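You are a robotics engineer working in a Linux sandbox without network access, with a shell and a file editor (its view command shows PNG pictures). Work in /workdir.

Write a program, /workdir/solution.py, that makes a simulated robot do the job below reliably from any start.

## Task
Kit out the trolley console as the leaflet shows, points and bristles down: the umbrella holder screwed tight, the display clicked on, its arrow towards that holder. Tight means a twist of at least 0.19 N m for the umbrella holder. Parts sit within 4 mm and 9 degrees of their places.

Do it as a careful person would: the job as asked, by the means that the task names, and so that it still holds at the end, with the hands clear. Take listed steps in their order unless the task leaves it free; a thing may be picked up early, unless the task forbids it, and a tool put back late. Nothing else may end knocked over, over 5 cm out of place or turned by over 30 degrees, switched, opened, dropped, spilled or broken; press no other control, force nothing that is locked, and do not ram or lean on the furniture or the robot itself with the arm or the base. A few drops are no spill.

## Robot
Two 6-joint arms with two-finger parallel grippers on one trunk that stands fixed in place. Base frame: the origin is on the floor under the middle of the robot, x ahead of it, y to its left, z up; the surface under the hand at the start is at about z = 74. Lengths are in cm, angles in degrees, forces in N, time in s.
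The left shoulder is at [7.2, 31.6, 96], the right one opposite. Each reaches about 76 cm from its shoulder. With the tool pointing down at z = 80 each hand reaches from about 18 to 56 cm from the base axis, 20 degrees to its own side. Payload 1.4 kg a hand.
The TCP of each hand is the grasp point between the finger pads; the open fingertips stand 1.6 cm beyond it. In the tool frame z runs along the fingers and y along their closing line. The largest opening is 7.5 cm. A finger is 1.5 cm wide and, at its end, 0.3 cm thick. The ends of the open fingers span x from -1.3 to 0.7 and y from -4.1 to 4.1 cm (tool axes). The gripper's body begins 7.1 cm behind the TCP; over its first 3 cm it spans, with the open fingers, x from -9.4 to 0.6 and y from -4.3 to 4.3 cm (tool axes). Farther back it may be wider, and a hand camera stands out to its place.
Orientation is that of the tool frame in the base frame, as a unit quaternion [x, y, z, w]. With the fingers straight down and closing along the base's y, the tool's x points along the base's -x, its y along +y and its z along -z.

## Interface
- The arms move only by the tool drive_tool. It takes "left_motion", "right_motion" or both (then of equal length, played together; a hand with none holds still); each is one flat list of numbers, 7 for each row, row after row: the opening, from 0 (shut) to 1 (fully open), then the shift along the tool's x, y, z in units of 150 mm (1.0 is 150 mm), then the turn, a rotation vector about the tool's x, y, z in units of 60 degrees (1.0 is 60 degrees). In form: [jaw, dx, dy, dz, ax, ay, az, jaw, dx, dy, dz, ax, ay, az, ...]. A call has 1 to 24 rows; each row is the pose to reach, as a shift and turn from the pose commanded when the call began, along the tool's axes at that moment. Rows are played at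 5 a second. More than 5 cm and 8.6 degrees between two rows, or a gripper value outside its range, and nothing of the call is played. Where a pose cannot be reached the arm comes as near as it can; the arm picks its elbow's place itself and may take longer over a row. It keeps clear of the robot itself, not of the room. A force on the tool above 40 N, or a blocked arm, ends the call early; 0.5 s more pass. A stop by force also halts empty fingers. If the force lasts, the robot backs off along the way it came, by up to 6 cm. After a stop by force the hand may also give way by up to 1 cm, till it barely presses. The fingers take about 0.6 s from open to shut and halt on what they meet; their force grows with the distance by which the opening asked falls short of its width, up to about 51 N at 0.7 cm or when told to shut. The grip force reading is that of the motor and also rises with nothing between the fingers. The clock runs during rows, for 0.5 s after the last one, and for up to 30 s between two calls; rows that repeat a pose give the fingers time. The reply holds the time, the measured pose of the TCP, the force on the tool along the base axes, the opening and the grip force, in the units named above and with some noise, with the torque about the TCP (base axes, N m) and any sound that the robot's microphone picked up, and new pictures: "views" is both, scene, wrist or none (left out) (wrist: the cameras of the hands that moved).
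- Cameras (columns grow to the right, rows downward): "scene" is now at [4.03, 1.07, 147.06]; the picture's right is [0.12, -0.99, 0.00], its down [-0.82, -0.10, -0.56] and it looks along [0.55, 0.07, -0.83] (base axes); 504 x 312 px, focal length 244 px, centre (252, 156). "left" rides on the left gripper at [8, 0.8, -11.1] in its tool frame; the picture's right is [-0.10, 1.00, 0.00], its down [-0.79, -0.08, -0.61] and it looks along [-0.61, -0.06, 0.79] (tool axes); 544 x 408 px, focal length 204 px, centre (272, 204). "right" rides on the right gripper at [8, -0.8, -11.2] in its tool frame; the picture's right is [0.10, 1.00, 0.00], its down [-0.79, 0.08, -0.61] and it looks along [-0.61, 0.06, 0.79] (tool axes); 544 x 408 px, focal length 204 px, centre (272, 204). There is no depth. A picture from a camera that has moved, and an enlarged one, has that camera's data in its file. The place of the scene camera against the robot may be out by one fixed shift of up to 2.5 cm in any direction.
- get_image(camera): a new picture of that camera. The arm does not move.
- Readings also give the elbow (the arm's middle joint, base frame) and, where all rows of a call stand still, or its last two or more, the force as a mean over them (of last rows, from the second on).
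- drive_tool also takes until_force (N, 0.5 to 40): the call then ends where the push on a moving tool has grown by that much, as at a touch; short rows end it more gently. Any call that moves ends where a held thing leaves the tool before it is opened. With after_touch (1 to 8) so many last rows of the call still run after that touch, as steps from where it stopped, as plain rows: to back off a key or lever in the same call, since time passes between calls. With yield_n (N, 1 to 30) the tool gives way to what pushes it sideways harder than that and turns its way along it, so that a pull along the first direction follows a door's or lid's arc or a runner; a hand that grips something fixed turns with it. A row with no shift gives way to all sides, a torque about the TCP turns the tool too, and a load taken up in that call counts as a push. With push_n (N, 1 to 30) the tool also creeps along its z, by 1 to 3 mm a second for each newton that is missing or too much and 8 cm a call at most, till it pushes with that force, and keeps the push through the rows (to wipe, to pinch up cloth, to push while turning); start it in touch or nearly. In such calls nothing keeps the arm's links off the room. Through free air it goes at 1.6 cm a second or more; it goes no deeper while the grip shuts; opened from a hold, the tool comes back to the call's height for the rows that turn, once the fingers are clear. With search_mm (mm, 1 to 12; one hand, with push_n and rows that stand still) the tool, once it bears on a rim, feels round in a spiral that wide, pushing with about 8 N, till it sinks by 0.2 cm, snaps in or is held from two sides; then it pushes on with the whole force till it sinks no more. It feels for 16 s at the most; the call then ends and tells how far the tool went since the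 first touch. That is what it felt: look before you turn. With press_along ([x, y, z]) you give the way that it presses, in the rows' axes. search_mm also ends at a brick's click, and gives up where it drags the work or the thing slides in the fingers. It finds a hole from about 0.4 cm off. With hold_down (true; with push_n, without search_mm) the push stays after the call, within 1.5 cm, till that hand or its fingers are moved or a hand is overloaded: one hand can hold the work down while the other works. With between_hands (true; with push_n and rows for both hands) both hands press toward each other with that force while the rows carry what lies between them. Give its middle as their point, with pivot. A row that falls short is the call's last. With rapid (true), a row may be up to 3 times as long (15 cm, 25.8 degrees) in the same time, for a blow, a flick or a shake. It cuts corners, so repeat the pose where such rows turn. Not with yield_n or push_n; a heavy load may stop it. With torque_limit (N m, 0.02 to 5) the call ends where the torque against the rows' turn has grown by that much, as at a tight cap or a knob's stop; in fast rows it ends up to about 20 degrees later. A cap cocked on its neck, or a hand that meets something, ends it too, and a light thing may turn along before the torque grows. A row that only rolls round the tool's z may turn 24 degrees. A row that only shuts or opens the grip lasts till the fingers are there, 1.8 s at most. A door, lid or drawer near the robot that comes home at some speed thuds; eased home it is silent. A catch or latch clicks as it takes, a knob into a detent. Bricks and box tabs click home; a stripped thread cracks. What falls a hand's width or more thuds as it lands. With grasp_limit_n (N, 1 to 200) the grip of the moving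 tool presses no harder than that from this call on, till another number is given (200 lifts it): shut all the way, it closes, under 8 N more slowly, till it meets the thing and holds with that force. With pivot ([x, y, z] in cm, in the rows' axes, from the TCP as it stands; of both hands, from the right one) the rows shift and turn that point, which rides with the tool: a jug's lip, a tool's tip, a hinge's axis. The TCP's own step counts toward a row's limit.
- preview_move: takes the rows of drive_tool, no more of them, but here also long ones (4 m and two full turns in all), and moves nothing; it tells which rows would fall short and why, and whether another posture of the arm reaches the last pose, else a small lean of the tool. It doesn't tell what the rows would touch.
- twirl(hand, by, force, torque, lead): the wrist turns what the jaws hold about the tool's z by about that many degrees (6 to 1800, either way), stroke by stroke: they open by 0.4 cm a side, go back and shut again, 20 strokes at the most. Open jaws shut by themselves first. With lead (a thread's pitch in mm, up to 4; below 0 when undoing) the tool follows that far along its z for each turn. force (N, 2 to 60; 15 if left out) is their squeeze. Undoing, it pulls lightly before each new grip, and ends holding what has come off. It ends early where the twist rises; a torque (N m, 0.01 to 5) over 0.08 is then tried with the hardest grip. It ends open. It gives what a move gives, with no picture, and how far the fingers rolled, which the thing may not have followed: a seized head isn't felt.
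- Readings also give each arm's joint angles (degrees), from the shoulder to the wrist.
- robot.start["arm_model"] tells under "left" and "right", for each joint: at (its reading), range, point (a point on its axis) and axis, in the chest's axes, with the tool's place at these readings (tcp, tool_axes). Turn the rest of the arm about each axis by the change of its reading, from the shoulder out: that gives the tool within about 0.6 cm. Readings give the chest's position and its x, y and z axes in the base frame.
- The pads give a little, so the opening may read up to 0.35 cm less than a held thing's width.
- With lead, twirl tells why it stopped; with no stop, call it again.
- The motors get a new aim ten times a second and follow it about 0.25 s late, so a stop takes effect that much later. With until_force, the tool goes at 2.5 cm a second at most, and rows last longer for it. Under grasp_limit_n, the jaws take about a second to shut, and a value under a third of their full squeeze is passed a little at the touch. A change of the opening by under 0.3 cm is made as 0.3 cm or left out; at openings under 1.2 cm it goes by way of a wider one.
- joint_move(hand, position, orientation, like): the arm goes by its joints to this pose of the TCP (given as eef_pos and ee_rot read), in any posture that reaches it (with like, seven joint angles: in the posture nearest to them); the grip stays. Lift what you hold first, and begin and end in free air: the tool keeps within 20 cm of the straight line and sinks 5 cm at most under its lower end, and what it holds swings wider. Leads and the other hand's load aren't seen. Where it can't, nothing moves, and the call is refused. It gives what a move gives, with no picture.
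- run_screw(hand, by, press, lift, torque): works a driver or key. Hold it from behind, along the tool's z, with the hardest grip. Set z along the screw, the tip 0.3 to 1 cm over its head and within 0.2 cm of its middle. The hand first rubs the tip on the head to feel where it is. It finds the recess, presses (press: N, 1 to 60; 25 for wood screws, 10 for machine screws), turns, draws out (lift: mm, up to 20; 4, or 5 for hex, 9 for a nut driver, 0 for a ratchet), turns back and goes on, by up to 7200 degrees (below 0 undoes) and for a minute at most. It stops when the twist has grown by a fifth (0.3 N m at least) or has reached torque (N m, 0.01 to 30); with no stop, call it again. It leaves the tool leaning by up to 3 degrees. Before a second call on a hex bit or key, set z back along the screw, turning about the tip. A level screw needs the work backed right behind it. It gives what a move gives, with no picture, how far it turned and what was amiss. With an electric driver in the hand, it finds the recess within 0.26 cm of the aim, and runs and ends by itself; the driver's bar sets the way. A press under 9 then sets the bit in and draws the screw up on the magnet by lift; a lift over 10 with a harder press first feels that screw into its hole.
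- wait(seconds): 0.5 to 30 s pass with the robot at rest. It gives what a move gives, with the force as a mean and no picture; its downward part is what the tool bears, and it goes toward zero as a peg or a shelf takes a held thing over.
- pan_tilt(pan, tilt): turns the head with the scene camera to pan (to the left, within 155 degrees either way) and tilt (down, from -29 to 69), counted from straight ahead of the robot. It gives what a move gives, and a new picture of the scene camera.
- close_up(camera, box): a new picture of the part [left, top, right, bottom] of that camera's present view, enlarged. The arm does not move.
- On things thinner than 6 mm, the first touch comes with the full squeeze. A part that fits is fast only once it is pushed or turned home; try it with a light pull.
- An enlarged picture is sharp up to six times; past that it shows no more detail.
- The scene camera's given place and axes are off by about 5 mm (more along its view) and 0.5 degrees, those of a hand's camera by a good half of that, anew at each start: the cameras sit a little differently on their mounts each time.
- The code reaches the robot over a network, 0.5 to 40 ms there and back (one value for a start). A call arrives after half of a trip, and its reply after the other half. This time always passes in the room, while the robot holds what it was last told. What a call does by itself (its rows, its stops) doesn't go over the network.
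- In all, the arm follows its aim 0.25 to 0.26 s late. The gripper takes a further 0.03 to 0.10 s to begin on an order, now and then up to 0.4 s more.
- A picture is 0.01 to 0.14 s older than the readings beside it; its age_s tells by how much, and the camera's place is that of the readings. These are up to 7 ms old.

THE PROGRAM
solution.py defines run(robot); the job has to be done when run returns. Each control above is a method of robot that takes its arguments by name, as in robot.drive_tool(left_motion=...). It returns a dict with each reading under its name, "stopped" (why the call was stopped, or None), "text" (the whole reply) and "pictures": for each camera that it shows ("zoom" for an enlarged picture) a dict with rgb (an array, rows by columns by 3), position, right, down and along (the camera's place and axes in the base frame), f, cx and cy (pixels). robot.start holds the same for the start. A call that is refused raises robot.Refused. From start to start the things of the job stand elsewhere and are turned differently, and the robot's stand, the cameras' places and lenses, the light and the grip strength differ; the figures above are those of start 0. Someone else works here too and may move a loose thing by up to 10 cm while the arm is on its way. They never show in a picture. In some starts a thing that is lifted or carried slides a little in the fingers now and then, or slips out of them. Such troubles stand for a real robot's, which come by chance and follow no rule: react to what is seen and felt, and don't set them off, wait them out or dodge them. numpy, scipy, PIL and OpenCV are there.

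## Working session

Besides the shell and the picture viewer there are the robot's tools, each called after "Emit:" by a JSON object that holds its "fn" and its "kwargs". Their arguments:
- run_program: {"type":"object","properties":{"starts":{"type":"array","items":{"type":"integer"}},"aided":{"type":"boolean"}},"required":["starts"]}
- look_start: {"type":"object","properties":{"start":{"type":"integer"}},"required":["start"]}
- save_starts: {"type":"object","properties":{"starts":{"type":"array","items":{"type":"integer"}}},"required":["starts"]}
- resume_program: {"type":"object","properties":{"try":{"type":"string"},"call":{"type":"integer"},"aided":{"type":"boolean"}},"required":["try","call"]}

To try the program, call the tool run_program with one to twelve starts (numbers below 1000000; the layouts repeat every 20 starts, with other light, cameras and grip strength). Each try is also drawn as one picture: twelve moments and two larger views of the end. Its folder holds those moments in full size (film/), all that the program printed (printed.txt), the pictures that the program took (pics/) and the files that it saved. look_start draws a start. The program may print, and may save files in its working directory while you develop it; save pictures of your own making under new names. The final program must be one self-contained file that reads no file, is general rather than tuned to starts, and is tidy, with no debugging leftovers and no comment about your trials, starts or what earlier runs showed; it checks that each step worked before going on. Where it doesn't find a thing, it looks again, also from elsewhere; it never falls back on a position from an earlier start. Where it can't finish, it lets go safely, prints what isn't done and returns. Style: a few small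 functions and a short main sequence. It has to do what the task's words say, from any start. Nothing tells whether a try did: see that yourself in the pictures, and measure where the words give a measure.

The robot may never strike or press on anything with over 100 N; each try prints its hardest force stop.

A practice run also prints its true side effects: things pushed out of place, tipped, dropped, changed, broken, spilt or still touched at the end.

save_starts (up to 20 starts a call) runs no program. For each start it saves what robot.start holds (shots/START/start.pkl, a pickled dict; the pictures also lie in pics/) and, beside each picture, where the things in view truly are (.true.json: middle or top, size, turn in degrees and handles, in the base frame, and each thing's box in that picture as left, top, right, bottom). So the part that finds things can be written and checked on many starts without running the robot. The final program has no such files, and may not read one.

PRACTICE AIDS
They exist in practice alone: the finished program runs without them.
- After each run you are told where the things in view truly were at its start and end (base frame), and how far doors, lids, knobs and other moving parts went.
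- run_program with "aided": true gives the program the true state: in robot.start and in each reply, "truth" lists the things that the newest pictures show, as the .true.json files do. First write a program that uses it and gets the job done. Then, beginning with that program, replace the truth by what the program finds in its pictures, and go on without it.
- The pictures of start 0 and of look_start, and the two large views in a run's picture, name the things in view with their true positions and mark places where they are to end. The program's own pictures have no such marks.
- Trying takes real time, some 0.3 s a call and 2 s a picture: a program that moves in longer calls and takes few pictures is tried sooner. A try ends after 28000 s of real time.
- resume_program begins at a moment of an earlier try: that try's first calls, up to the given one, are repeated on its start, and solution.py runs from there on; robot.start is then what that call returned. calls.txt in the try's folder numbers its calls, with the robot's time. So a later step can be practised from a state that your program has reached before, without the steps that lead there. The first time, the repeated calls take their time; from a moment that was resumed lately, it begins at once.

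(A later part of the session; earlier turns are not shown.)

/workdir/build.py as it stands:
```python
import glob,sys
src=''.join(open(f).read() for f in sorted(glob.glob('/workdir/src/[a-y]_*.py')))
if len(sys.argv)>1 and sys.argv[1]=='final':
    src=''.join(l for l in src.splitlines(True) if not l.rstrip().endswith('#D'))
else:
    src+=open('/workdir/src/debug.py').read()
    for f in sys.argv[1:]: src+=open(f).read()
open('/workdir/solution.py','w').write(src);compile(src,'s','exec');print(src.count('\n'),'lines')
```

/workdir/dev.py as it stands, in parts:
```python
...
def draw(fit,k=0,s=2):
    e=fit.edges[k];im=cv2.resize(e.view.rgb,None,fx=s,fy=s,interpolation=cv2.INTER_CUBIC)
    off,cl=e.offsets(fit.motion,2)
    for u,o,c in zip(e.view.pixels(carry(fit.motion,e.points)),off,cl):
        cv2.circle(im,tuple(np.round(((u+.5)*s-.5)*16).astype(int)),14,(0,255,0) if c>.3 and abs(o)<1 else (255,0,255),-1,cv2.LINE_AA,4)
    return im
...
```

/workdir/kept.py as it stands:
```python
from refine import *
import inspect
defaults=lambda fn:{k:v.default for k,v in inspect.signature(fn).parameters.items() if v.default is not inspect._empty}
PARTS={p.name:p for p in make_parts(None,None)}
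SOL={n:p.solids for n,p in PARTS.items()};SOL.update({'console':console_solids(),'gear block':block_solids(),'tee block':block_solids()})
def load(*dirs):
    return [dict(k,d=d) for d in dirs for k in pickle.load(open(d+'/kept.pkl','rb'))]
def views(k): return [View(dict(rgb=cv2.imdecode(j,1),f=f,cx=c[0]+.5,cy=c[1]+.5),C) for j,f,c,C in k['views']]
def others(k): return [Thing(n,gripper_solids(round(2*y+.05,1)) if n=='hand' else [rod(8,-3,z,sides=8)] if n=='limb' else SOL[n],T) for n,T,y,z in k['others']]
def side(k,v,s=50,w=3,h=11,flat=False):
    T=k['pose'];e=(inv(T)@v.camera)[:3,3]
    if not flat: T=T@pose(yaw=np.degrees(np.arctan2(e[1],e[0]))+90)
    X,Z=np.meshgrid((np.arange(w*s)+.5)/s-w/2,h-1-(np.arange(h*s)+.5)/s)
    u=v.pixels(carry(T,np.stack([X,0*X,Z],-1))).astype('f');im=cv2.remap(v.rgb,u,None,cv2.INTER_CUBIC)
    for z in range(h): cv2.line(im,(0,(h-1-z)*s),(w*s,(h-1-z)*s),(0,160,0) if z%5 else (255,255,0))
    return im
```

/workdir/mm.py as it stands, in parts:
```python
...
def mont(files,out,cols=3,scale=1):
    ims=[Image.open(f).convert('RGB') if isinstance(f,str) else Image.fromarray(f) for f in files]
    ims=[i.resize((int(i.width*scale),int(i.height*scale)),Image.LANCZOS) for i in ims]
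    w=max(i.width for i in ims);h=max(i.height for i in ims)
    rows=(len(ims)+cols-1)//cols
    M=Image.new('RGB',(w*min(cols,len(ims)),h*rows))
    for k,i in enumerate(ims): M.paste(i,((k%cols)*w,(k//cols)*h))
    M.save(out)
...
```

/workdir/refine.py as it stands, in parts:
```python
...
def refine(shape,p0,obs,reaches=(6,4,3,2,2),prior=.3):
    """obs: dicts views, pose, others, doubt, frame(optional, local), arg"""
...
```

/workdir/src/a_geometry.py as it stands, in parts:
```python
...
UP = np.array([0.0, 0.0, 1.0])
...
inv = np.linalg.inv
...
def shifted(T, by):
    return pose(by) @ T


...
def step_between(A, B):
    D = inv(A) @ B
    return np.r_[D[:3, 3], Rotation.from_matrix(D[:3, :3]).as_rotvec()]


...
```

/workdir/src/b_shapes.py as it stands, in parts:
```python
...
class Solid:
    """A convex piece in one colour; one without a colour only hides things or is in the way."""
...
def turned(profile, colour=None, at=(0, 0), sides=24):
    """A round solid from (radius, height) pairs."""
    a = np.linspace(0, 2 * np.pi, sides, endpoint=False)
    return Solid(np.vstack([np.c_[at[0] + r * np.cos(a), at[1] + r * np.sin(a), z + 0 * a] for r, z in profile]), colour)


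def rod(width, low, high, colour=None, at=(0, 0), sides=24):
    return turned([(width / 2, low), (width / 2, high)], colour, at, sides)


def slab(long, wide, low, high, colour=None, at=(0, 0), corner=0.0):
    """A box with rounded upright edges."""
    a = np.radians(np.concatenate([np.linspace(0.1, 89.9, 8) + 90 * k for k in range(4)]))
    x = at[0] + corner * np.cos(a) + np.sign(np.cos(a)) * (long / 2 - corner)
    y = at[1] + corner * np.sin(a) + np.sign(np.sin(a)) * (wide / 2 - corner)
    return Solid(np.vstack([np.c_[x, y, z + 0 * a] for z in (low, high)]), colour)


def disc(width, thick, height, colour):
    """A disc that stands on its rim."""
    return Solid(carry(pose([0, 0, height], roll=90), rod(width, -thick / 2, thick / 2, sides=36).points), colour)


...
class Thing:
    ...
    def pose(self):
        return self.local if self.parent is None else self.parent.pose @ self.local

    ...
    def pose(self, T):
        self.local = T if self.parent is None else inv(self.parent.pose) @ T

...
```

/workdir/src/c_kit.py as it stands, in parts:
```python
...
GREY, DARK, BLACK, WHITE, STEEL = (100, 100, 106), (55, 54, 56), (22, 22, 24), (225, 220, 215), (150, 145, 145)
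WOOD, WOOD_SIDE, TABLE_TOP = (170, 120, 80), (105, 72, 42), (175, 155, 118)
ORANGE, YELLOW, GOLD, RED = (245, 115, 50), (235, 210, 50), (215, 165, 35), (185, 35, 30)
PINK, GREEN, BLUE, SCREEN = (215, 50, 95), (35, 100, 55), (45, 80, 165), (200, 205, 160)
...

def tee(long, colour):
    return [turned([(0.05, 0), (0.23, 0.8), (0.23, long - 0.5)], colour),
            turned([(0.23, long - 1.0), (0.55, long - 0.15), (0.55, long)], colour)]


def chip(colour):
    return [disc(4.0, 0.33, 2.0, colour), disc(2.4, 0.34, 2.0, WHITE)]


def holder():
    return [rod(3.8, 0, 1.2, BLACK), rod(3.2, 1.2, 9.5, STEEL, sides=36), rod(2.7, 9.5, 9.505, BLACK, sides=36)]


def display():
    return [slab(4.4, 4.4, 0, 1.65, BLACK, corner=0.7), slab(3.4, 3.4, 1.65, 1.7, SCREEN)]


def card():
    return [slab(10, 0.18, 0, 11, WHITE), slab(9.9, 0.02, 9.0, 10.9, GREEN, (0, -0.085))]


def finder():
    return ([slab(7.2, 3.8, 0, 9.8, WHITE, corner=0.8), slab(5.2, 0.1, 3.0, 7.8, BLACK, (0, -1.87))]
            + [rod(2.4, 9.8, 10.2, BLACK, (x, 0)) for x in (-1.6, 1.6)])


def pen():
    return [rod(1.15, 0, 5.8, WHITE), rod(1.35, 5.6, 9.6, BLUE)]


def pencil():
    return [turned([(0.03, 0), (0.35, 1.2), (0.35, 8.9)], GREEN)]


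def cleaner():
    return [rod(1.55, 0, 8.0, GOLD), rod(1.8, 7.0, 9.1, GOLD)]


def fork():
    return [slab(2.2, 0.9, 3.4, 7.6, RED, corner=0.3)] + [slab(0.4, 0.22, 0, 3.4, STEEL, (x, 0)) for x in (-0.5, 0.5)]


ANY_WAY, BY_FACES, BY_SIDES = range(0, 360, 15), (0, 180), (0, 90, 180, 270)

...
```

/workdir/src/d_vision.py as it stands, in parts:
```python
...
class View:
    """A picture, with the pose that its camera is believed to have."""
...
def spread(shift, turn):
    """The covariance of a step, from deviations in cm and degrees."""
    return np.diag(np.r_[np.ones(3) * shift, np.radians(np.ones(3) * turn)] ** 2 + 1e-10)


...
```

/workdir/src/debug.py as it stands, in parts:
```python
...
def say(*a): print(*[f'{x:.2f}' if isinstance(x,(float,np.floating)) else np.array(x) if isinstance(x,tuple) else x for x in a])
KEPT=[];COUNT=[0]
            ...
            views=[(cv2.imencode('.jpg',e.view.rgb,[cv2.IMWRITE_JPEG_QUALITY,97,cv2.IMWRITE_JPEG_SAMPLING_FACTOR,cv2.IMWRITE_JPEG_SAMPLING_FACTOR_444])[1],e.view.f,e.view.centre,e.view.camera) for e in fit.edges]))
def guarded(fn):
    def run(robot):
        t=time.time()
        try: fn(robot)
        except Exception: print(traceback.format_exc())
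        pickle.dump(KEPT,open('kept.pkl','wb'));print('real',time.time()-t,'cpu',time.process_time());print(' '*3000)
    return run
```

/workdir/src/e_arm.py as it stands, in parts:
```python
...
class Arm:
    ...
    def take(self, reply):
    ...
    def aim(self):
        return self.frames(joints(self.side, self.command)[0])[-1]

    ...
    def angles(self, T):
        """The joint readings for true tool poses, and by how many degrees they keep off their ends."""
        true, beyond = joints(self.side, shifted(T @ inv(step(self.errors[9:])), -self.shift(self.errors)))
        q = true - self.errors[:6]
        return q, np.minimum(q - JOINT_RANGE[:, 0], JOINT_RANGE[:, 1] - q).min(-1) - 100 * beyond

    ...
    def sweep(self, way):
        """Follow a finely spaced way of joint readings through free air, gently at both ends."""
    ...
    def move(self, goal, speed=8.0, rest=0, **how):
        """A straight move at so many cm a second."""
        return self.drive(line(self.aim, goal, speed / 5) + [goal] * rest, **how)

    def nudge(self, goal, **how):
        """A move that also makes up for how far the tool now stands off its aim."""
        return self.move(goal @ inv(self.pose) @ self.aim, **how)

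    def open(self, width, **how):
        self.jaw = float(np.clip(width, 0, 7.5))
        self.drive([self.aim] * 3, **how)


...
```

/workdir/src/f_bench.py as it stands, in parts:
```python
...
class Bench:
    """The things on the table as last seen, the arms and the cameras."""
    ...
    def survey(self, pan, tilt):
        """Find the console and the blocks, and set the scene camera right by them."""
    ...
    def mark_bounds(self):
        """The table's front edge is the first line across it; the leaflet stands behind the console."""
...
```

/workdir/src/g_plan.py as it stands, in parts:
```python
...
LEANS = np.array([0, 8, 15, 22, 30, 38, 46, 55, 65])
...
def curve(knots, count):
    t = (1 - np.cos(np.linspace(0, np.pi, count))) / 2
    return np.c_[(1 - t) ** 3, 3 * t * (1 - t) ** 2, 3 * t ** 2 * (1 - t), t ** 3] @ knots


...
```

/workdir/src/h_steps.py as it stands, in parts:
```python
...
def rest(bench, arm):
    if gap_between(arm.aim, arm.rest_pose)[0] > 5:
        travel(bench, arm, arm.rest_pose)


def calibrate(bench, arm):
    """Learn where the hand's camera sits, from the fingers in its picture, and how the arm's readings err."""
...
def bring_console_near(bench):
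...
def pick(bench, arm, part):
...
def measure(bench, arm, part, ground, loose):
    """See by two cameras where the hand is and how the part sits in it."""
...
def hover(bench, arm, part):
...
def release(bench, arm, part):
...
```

View /workdir/pics/a.png

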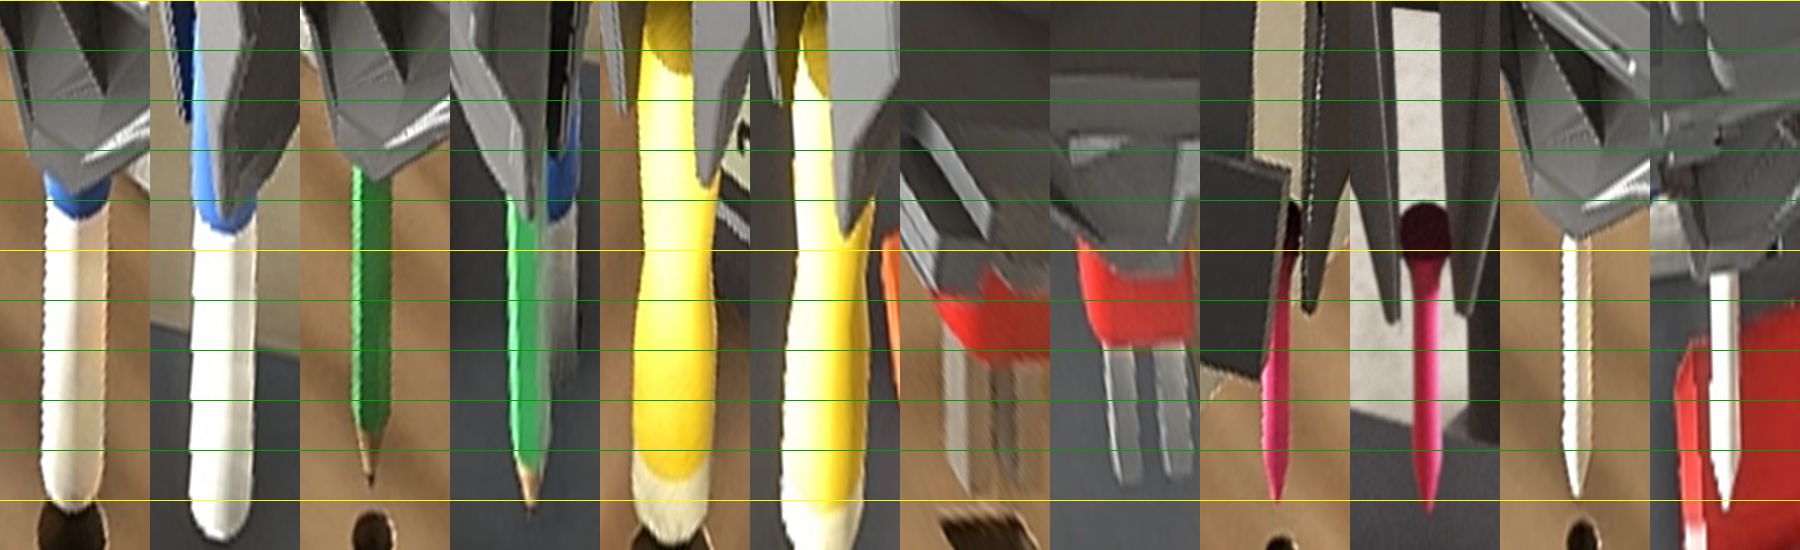

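```bash
cd /workdir && cat > t16.py <<'E'
from kept import *
def tee(long,colour,r0=.04,r=.22,z1=.85,z2=.9,z3=.45,r3=.36,z4=.1,R=.55):
    return [turned([(r0,0),(r,z1),(r,long-z2)],colour),turned([(r,long-z2),(r3,long-z3)],colour),turned([(r3,long-z3),(R,long-z4),(R,long)],colour)]
def pen(r0=.35,z0=.4,r=.56,zc=6.2,R=.66,zt=9.3,rt=.55): return [turned([(r0,0),(r,z0),(r,zc)],WHITE),turned([(R,zc),(R,zt),(rt,9.6)],BLUE)]
def pencil(r0=.03,z0=1.3,r=.35): return [turned([(r0,0),(r,z0)],(215,175,125)),rod(2*r,z0,8.9,GREEN)]
def cleaner(r0=.68,z0=1,r1=.75,z1=3.4,r2=.64,z2=5.2,r3=.88,z3=8,r4=.72): return [rod(2*r0,0,z0,WHITE),turned([(r1,z0),(r1,z1),(r2,z2)],GOLD),turned([(r2,z2),(r3,z3),(r4,9.1)],GOLD)]
def fork(l=2.2,w=.9,z=3.2,c=.25,x=.48,pl=.5,pw=.22,b=.2): return [Solid(np.vstack([slab(l,w,z,7.6-b,corner=c).points,slab(l-2*b,w-2*b,z,7.6,corner=c/2).points]),RED)]+[slab(pl,pw,0,z,STEEL,(s*x,0)) for s in (-1,1)]
def finder(l=7.2,w=3.8,z=9.8,c=.7,b=.3,x=1.6,d=2.4,pl=5.2,p0=3,p1=7.8): return [Solid(np.vstack([slab(l,w,0,z-b,corner=c).points,slab(l-2*b,w-2*b,0,z,corner=c-b/2).points]),WHITE),slab(pl,.1,p0,p1,BLACK,(0,-1.89))]+[rod(d,z,10.2,BLACK,(s*x,0)) for s in (-1,1)]
def card(l=10,w=.18,g0=9,g1=10.8,gl=9.9): return [slab(l,w,0,11,WHITE),slab(gl,.02,g0,g1,GREEN,(0,-w/2))]
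def chip(colour,d=4,t=.33,i=2.4): return [disc(d,t,2,colour),disc(i,t+.02,2,WHITE)]
def holder(D=3.8,z0=.8,z1=1.2,D1=3.4,d=3.2,i=2.7): return [turned([(D/2,0),(D/2,z0),(D1/2,z1)],BLACK,sides=36),rod(d,z1,9.5,STEEL,sides=36),rod(i,9.5,9.505,BLACK,sides=36)]
def display(w=4.4,c=.7,b=.2,s=3.4,ax=.45,a0=.75,a1=1.5): return [Solid(np.vstack([slab(w,w,0,1.67-b,corner=c).points,slab(w-2*b,w-2*b,0,1.67,corner=c-b/2).points]),BLACK),slab(s,s,1.67,1.7,SCREEN),Solid([(x,y,z) for x,y in ((-ax,a0),(ax,a0),(0,a1)) for z in (1.7,1.705)],RED)]
if __name__=='__main__':
  K=load(*sys.argv[1].split(','));ims=[]
  for n in sys.argv[2:]:
    fn=globals()[n];obs=[]
    for k in K:
        w=k['name'].split()
        if n in w:
            arg=((7.,WHITE) if 'long' in w else (5.4,PINK)) if n=='tee' else ((BLUE if 'blue' in w else RED),) if n=='chip' else ()
            obs.append(dict(views=views(k),pose=k['pose'],others=others(k),frame=inv(k['pose'])@k['frame'],doubt=spread(.15,1.5),arg=arg))
    obs=obs[::max(1,len(obs)//14)]
    print(n,end=' ');refine(fn,defaults(fn),obs,reaches=(10,6,4,3,2,2),prior=.2)
    ims+=[draw(obs[1]['fit'],0)[200:,350:750],draw(obs[1]['fit'],-1)[:616,330:680]]
  mont([np.hstack(ims[i:i+2]) for i in range(0,len(ims),2)],'pics/a.png',3,.8)
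E
python3 t16.py runs/009_start13 tee pen pencil cleaner fork finder card chip | grep -v ^sd
```

```text
tee 0.609 0.708 0.747 0.747 0.75 0.749 r0=0.087, r=0.279, z1=0.849, z2=1.135, z3=0.620, r3=0.408, z4=0.312, R=0.493
pen 0.614 0.873 0.889 0.887 0.889 0.885 r0=0.350, z0=0.289, r=0.622, zc=6.285, R=0.656, zt=9.264, rt=0.583
pencil 0.569 0.679 0.774 0.835 0.841 0.831 r0=0.065, z0=1.710, r=0.412
cleaner 0.462 0.66 0.798 0.793 0.786 0.773 r0=0.799, z0=1.347, r1=0.829, z1=3.132, r2=0.682, z2=4.823, r3=0.914, z3=7.890, r4=0.766
fork 0.489 0.591 0.619 0.623 0.629 0.623 l=2.113, w=0.878, z=3.324, c=0.382, x=0.469, pl=0.340, pw=0.279, b=0.313
finder 0.635 0.769 0.78 0.78 0.779 0.78 l=7.160, w=3.747, z=9.664, c=0.686, b=0.219, x=1.565, d=2.353, pl=5.368, p0=2.974, p1=7.719
card 0.828 0.897 0.904 0.899 0.919 0.931 l=10.023, w=0.183, g0=9.240, g1=10.924, gl=9.968
chip 0.836 0.844 0.847 0.845 0.85 0.848 d=3.962, t=0.325, i=2.435
```

View /workdir/pics/a.png

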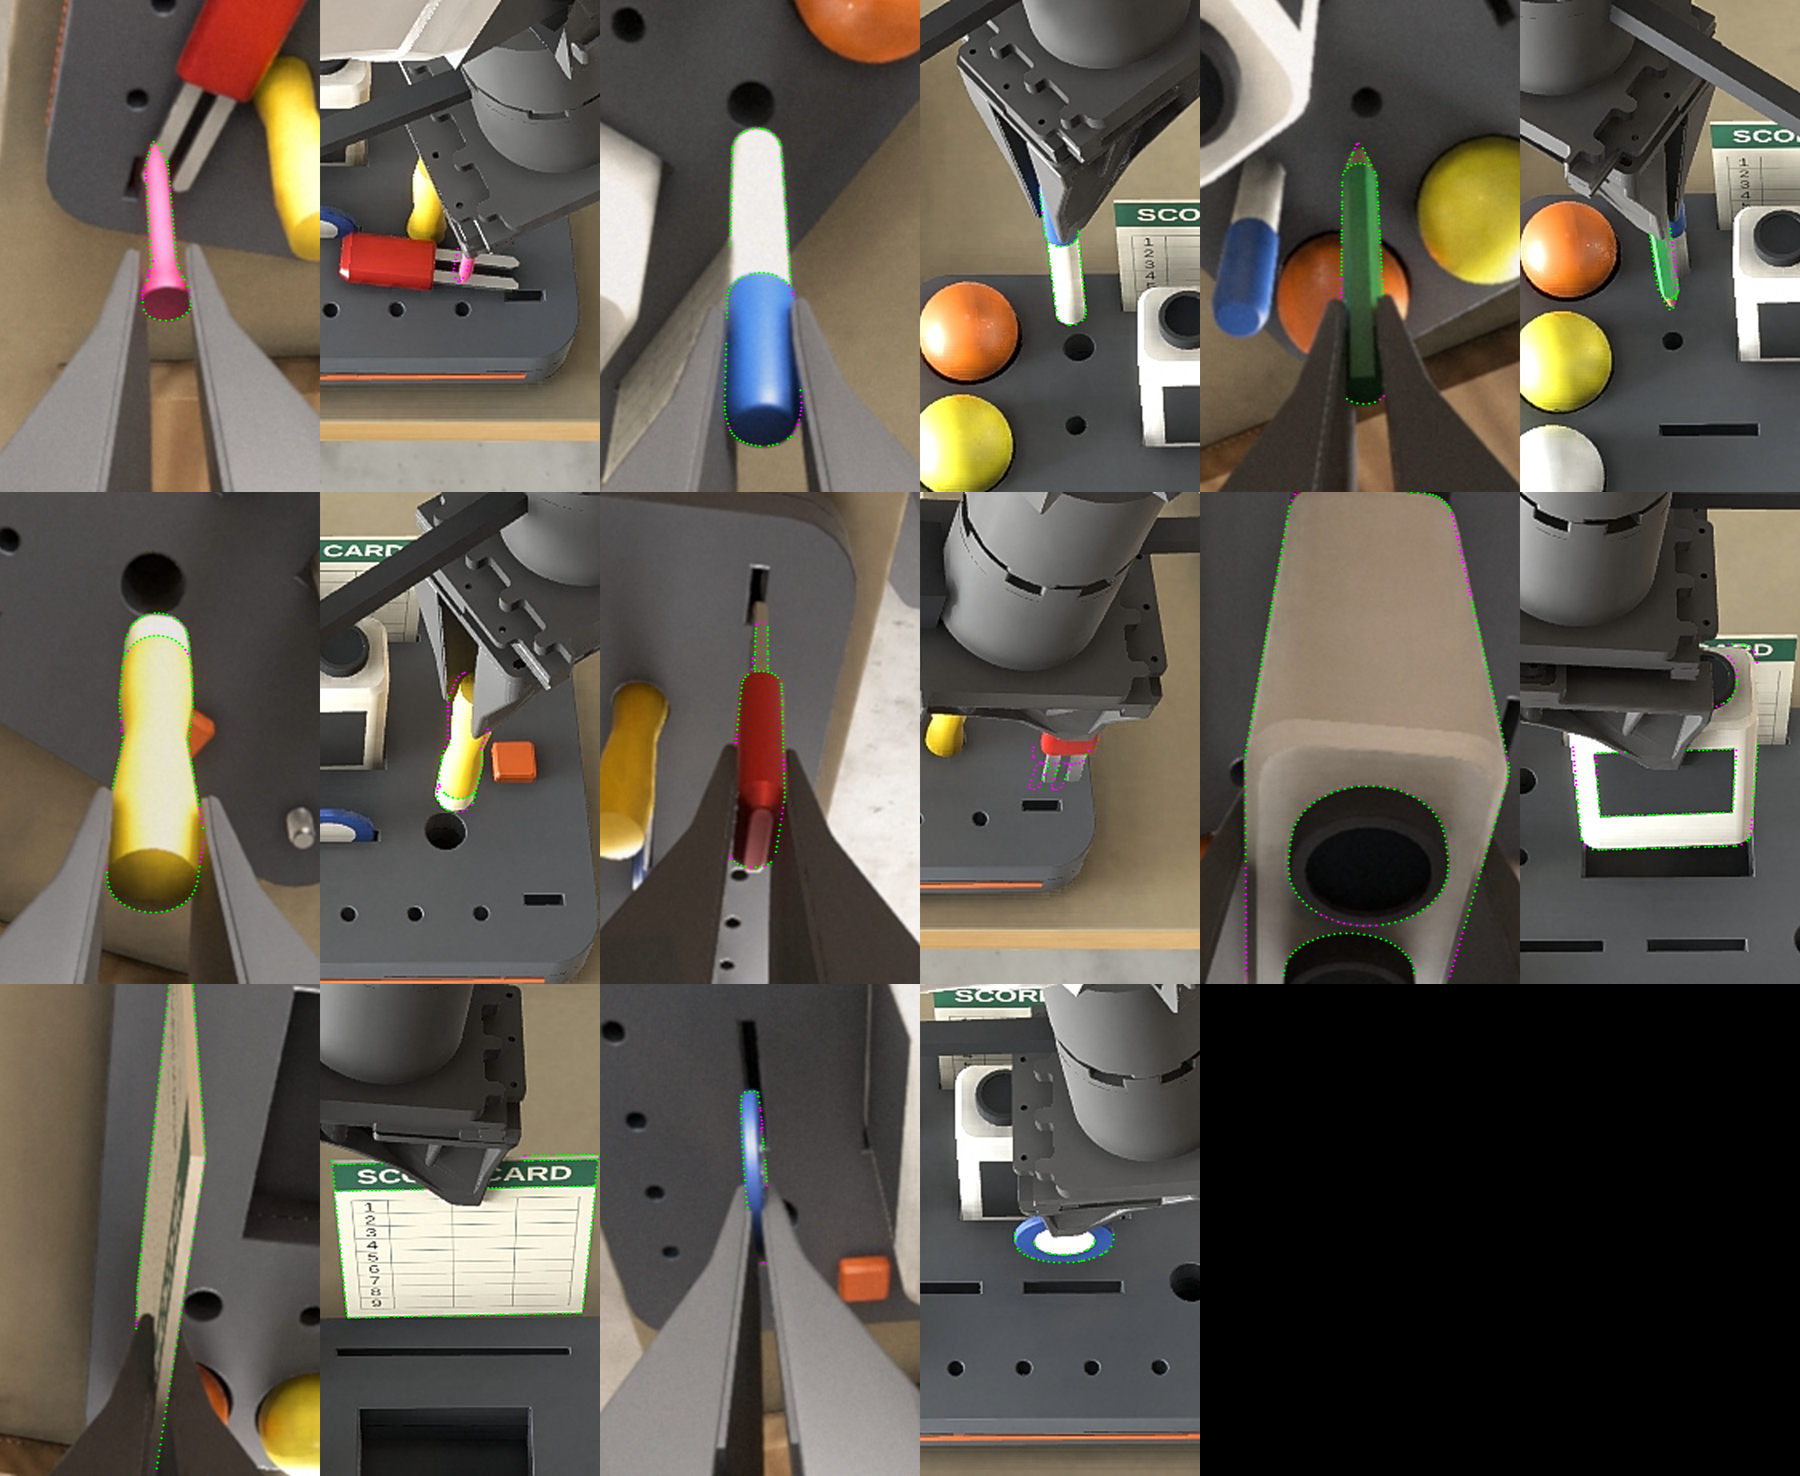

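```bash
cd /workdir && sed -n '/^short tee 1 heading/,/seated short tee 1/p' runs/009_start13/printed.txt | sed 's/  */ /g; s/\b0\././g' | grep -E 'hover|servo|down' ; python3 - <<'E'
s=open('src/c_kit.py').read()
a=s.index('def tee(');b=s.index('ANY_WAY, BY')
s=s[:a]+'''def tee(long, colour):
    return [turned([(0.07, 0), (0.27, 0.85), (0.27, long - 1.1)], colour),
            turned([(0.27, long - 1.1), (0.5, long - 0.3), (0.5, long)], colour)]


def chip(colour):
    return [disc(3.98, 0.33, 2.0, colour), disc(2.43, 0.35, 2.0, WHITE)]


def holder():
    return [turned([(1.9, 0), (1.9, 0.8), (1.7, 1.2)], BLACK, sides=36), rod(3.2, 1.2, 9.5, STEEL, sides=36),
            rod(2.7, 9.5, 9.505, BLACK, sides=36)]


def display():
    arrow = Solid([(x, y, z) for x, y in ((-0.45, 0.75), (0.45, 0.75), (0, 1.5)) for z in (1.7, 1.705)], RED)
    return [slab(4.4, 4.4, 0, 1.67, BLACK, corner=0.7, bevel=0.2), slab(3.4, 3.4, 1.67, 1.7, SCREEN), arrow]


def card():
    return [slab(10, 0.18, 0, 11, WHITE), slab(9.96, 0.02, 9.24, 10.93, GREEN, (0, -0.09))]


def finder():
    return ([slab(7.18, 3.77, 0, 9.66, WHITE, corner=0.7, bevel=0.22), slab(5.37, 0.1, 2.97, 7.72, BLACK, (0, -1.89))]
            + [rod(2.36, 9.66, 10.2, BLACK, (x, 0)) for x in (-1.57, 1.57)])


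def pen():
    return [turned([(0.35, 0), (0.62, 0.3), (0.62, 6.28)], WHITE), turned([(0.66, 6.28), (0.66, 9.26), (0.58, 9.6)], BLUE)]


def pencil():
    return [turned([(0.06, 0), (0.39, 1.7)], BARE_WOOD), rod(0.78, 1.7, 8.9, GREEN)]


def cleaner():
    return [rod(1.58, 0, 1.35, WHITE), turned([(0.82, 1.35), (0.82, 3.13), (0.68, 4.82)], GOLD),
            turned([(0.68, 4.82), (0.9, 7.9), (0.76, 9.1)], GOLD)]


def fork():
    prongs = [slab(0.5, 0.26, 0, 3.3, STEEL, (x, 0)) for x in (-0.5, 0.5)]
    return [slab(2.2, 0.9, 3.3, 7.6, RED, corner=0.35, bevel=0.28), *prongs]


'''+s[b:]
s=s.replace("WOOD, WOOD_SIDE, TABLE_TOP = (170, 120, 80), (105, 72, 42), (175, 155, 118)","WOOD, WOOD_SIDE, BARE_WOOD, TABLE_TOP = (170, 120, 80), (105, 72, 42), (215, 175, 125), (175, 155, 118)")
open('src/c_kit.py','w').write(s)
s=open('src/b_shapes.py').read()
a=s.index('def slab(');b=s.index('def disc')
s=s[:a]+'''def slab(long, wide, low, high, colour=None, at=(0, 0), corner=0.0, bevel=0.0):
    """A box with rounded upright edges and a bevelled top."""
    a = np.radians(np.concatenate([np.linspace(0.1, 89.9, 8) + 90 * k for k in range(4)]))
    way = np.c_[np.cos(a), np.sin(a)]
    rim = at + corner * way + np.sign(way) * (np.array([long, wide]) / 2 - corner)
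    levels = (rim, low), (rim, high - bevel), (rim - bevel * way, high)
    return Solid(np.vstack([np.c_[outline, z + 0 * a] for outline, z in levels]), colour)


'''+s[b:]
open('src/b_shapes.py','w').write(s)
s=open('src/debug.py').read()
s=s[:s.index('def guarded')]+'''class Counted:
    def __init__(s,robot): s.r=robot;s.n=0;s.start=robot.start;s.Refused=robot.Refused;s.pics=0
    def __getattr__(s,name):
        def call(**k):
            s.n+=1;r=getattr(s.r,name)(**k);s.pics+=len(r.get('pictures') or ())
            t=[l for l in r['text'].split('\\n') if l.strip() and not l.startswith(('left_','right_','chest','head','clock'))]
            if t and name not in ('get_image','close_up','pan_tilt'): say('   TEXT',s.n,' | '.join(t)[:400])
            return r
        return call
ARM='jaw errors doubt command seen_at given_mount mount read opening'.split()
def checkpoint(b,label):
    things=b.bases+b.parts+[a.hand for a in b.arms]
    st=dict(arms=[{k:getattr(a,k) for k in ARM} for a in b.arms],things=[(t.local,t.parent and things.index(t.parent),{k:v for k,v in vars(t).items() if k in ('done','origin')}) for t in things],
       over=(b.overview.f,b.overview.centre,b.overview.camera,b.overview.rgb.shape),edge=b.table_edge,leaflet=b.leaflet.pose,n=b.robot.n,count=COUNT[0])
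    pickle.dump(st,open(f'cp{b.robot.n}.pkl','wb'));say('=====',label,'call',b.robot.n,'clock',max(a.reply['clock'] for a in b.arms))
def restored(robot,st):
    pic=dict(rgb=np.zeros((408,544,3),'u1'),f=204.,cx=272,cy=204,position=[0,0,0],right=[1,0,0],down=[0,1,0],along=[0,0,1])
    robot.n=st['n'];COUNT[0]=st['count'];robot.start=dict(robot.wait(seconds=.5),pictures=dict(left=pic,right=pic))
    b=Bench(robot);things=b.bases+b.parts+[a.hand for a in b.arms]
    for t,(T,p,d) in zip(things,st['things']): t.local=T;t.parent=None if p is None else things[p];vars(t).update(d)
    for a,d in zip(b.arms,st['arms']):
        vars(a).update(d);a.take(robot.start);a.held=next((p for p in b.parts if p.parent is a.hand),None)
    f,c,C,shape=st['over'];b.overview=View(dict(rgb=np.zeros(shape,'u1'),f=f,cx=c[0]+.5,cy=c[1]+.5),C);b.height_doubt=0
    b.mark_bounds();b.table_edge=st['edge'];b.leaflet.pose=st['leaflet']
    return b
def guarded(fn):
    def run(robot):
        t=time.time();robot=Counted(robot)
        try: fn(robot)
        except Exception: print(traceback.format_exc())
        pickle.dump(KEPT,open('kept.pkl','wb'));say('real',time.time()-t,'cpu',time.process_time(),'pics',robot.pics);print(' '*3000)
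    return run
'''
open('src/debug.py','w').write(s)
s=open('build.py').read()
s=s.replace("src+=open(f).read()\nopen","src+=f'STATE=pickle.loads({open(f,\"rb\").read()!r})\\n' if f.endswith('pkl') else open(f).read()\nopen")
open('build.py','w').write(s)
E
cat > src/exp1.py <<'E'
@guarded
def run(robot):
    global LEANS
    b=Bench(robot)
    for a in b.arms: a.sweep(curve(a.angles(np.array([a.aim, a.aim, a.rest_pose, a.rest_pose]))[0], 400))
    b.survey(0,56);say('edge',b.table_edge)
    for a in b.arms: calibrate(b,a)
    bring_console_near(b)
    a=b.right;LEANS=LEANS*0
    for p,top in zip(b.parts[:2],(1.3,.6)):
        checkpoint(b,p.name)
        pick(b,a,p);seat=hover(b,a,p)
        for h in (.6,.3,.2):
            a.nudge(shifted(seat,(top+h)*UP)@inv(p.local),speed=3);measure(b,a,p,[b.console],.3)
            say('servo',step_between(seat,p.pose)*[1,1,1,57,57,57],a.force)
        checkpoint(b,'above')
        for k in range(14):
            a.move(shifted(a.aim,-.2*UP));say('down',step_between(seat,p.pose)*[1,1,1,57,57,57],a.pose[2,3]-a.aim[2,3],a.force,a.moment)
            if a.force[2]>(6 if top>1 else 32): break
        measure(b,a,p,[b.console],.3);say('at',step_between(seat,p.pose)*[1,1,1,57,57,57])
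        checkpoint(b,'touch')
        if top>1:
          for k in range(4):
            a.take(robot.twirl(hand='right',by=360,lead=2,torque=.3,force=30));a.command=a.read;a.jaw=a.opening
            say('twirl',step_between(seat,p.pose)*[1,1,1,57,57,57],a.force,a.moment,a.reply['stopped'],a.reply['right_joint angles'])
            measure(b,a,p,[b.console],.5);say('at',step_between(seat,p.pose)*[1,1,1,57,57,57])
            if a.reply['stopped']: break
        else: a.move(a.pose)
        release(b,a,p)
    for o in b.arms: rest(b,o)
E
python3 build.py src/exp1.py
```

```text
hover 25.91 [-56.99 42.95 84.42 35.01 2.25 10.69]
 servo 1.20 [ .12 -.13 .07 -.24 -.86 -.14] [-.03 .06 .07] [-.5 .3 .4]
 servo .60 [ .08 .02 -.13 -.13 -.51 -.3 ] [-.04 .05 -.07] [-3.4 4.7 . ]
 servo .30 [-.04 .11 -.03 -.05 .15 .01] [-.08 .04 -.05] [ 2.6 -4.6 2.3]
 servo .20 [-.04 .11 .06 -.07 .15 .02] [-.05 .05 -.02] [ 1.1 -2.9 1.9]
 servo -.30 [-.03 .11 .56 .22 .06 .07] [-.16 .05 .42] [-2. 2.8 7.2]
 servo -1.00 [-2.48 -.27 .82 -.45 4.73 .01] [ .72 -1.64 1.1 ] [-.5 -.9 11.1]
 down [-2.58 -.57 .95 -.94 5.06 -.2 ] [ 1. -2.2 17.2]
1199 lines
```

Emit:
{"fn": "run_program", "kwargs": {"starts": [17], "aided": true}}

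```text
start 17: the program ran to its end; ended at 169 s after 96 calls; force stops 0; side effects: none; picture: runs/010_start17/film.png
truly, at the start (base frame, cm): trolley console middle [49.5, 0.1, 76.4], turned 0.0 degrees; match ball middle [47.6, 16.5, 78.0], turned -179.0 degrees; match ball middle [47.4, 28.9, 78.0], turned -129.0 degrees; match ball middle [47.5, 22.7, 78.0], turned -79.0 degrees; long tee middle [30.6, 29.1, 77.9], turned -89.0 degrees; long tee middle [30.8, 20.3, 77.9], turned -89.0 degrees; long tee middle [30.9, 15.9, 77.9], turned -89.0 degrees; long tee middle [35.2, 24.7, 77.9], turned -89.0 degrees; short tee middle [30.7, 24.7, 77.1], turned -89.0 degrees; short tee middle [35.1, 29.1, 77.1], turned -89.0 degrees; score pencil middle [35.2, 20.4, 78.9], turned -89.0 degrees; marker pen middle [35.4, 15.9, 79.2], turned -89.0 degrees; marker chip middle [40.8, 18.2, 76.4], turned -89.0 degrees; marker chip middle [40.7, 27.2, 76.4], turned -89.0 degrees; pitch fork middle [36.5, -26.5, 78.2], turned -111.0 degrees; groove cleaner middle [34.6, -31.2, 78.9], turned -111.0 degrees
truly, at the end (base frame, cm): trolley console middle [34.2, -2.7, 76.4], turned -98.0 degrees; match ball middle [47.6, 16.5, 78.0], turned -179.0 degrees; match ball middle [47.4, 28.9, 78.0], turned -129.0 degrees; match ball middle [47.5, 22.7, 78.0], turned -79.0 degrees; marker pen middle [35.4, 15.9, 79.2], turned -89.0 degrees; marker chip middle [40.8, 18.2, 76.4], turned -89.0 degrees; marker chip middle [40.7, 27.2, 76.4], turned -89.0 degrees; pitch fork middle [36.5, -26.5, 78.2], turned -111.0 degrees; groove cleaner middle [34.6, -31.2, 78.9], turned -111.0 degrees; laser finder middle [46.7, -31.9, 81.5], turned -111.0 degrees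; score card middle [50.6, -41.7, 79.9], turned -111.0 degrees; distance display middle [33.3, -37.1, 77.2], turned -111.0 degrees; umbrella holder middle [38.6, -13.9, 82.9], turned -102.0 degrees; gear block middle [42.6, -34.8, 75.2], turned -111.0 degrees; tee block middle [39.8, 22.6, 75.2], turned -89.0 degrees; leaflet middle [79.3, -15.4, 87.3], turned -98.0 degrees
```

```bash
cd /workdir && cat > lg <<'E'
#!/bin/bash
# lg START [run]: compact log
d=$(ls -d /workdir/runs/${2:-*}_start$1 /workdir/runs/${2:-*}_start$1_* 2>/dev/null | sort | tail -1); sed 's/  */ /g; s/\b0\././g; s/\[ /[/g; s/ \]/]/g' $d/printed.txt | cut -c1-${W:-330}
E
chmod +x lg; ./lg 17 | sed -n '/= umbrella/,$p' | grep -vE '\] look|route|reach'
```

```text
===== umbrella holder call 56 clock 110.80
umbrella holder heading 0 lean 0 merit 46.30
 TEXT 57 right joints allow a turn about the tool's z of: [20.0, -220.0]
 TEXT 58 right joints allow a turn about the tool's z of: [20.0, -220.0]
 TEXT 60 right joints allow a turn about the tool's z of: [20.0, -220.0]
 TEXT 61 right joints allow a turn about the tool's z of: [20.0, -220.0]
 TEXT 63 right joints allow a turn about the tool's z of: [20.0, -220.0]
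 TEXT 65 right joints allow a turn about the tool's z of: [20.0, -220.0]
gripped 3.31 55.30
 TEXT 67 right joints allow a turn about the tool's z of: [20.0, -220.0]
 [17] umbrella holder .50 448 [.23 -.04 -.28 .47 -1.83 -.05]
lifted 3.31 [-.5 .2 -2.1] [.08 -.04 -.13]
hover 30.80 [18.97 21.91 106.18 49.76 -.83 97.08]
 TEXT 70 right joints allow a turn about the tool's z of: [20.0, -220.0]
 [20] umbrella holder .43 437 [.04 .01 -.05 .18 -.35 -.02]
 TEXT 74 right joints allow a turn about the tool's z of: [20.0, -220.0]
 [22] umbrella holder .42 437 [.02 .01 -.02 .04 .15 .]
servo [.1 -.02 1.94 -.29 -.36 .1] [2.1 1.1 .3]
 TEXT 77 right joints allow a turn about the tool's z of: [20.0, -220.0]
 [24] umbrella holder .44 440 [. . -.01 -.06 -.18 .]
servo [-.11 -.05 1.42 .19 -.14 .08] [3.5 .9 -.6]
 TEXT 80 right joints allow a turn about the tool's z of: [20.0, -220.0]
 [26] umbrella holder .45 440 [. . -.01 -.06 -.03 .]
servo [-.06 -. 1.5 .17 -.11 .05] [-4.6 -1.4 -2.]
===== above call 82 clock 133.20
 TEXT 83 right joints allow a turn about the tool's z of: [20.0, -220.0]
down [-.06 -.07 1.41 .1 -.17 .12] .03 [-.7 1. .5] [-.01 .03 .]
 TEXT 84 right joints allow a turn about the tool's z of: [20.0, -220.0]
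down [-.07 -.08 1.18 .01 -.24 .05] .00 [1. .5 .2] [-.04 -.01 .01]
 TEXT 85 right joints allow a turn about the tool's z of: [20.0, -220.0]
down [-.03 -.09 1.04 -.15 -.21 .05] .07 [-.5 .6 .7] [-.08 .03 -.03]
 TEXT 86 right joints allow a turn about the tool's z of: [20.0, -220.0]
down [-.11 -.14 .93 -.23 -.13 -.2] .16 [-1.6 -.2 2.8] [-.06 .24 .03]
 TEXT 87 right joints allow a turn about the tool's z of: [20.0, -220.0]
down [-.15 -.17 .89 -.3 -.04 -.19] .32 [1. -.4 7.2] [-.26 .14 .]
 [28] umbrella holder .45 434 [-. -. -.01 .16 -2.08 -.01]
at [-.07 .02 .97 -.35 -2.04 .34]
===== touch call 89 clock 137.30
 TEXT 90 fingers rolled: 25.0 | strokes: 3 | stopped: the arm has no room for the strokes
twirl [-.1 -.06 .91 -1.08 -2.53 -6.9] [2.8 -.3 1.3] [-.08 -.08 .05] the arm has no room for the strokes [19.3, 19.9, .0, 107.3, 50.5, 88.4, 105.2]
 [30] umbrella holder .43 431 [-.01 . -.11 -.08 .43 -.]
at [-.05 -.01 .91 -.7 -2.14 -6.96]
 TEXT 93 right joints allow a turn about the tool's z of: [10.0, -230.0]
 TEXT 94 right joints allow a turn about the tool's z of: [10.0, -230.0]
 [32] seated umbrella holder .40 412 [.08 -.02 .19 -.06 .37 -.29]
===== display call 96 clock 168.50
display heading 90 lean 0 merit -1.00
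Traceback (most recent call last):
 File "solution.py", line 1166, in run
 try: fn(robot)
 ~~^^^^^^^
 File "solution.py", line 1181, in run
 pick(b,a,p);seat=hover(b,a,p)
 ~~~~^^^^^^^
 File "solution.py", line 1056, in pick

real 145.74 cpu 18.32 pics 37
 
```

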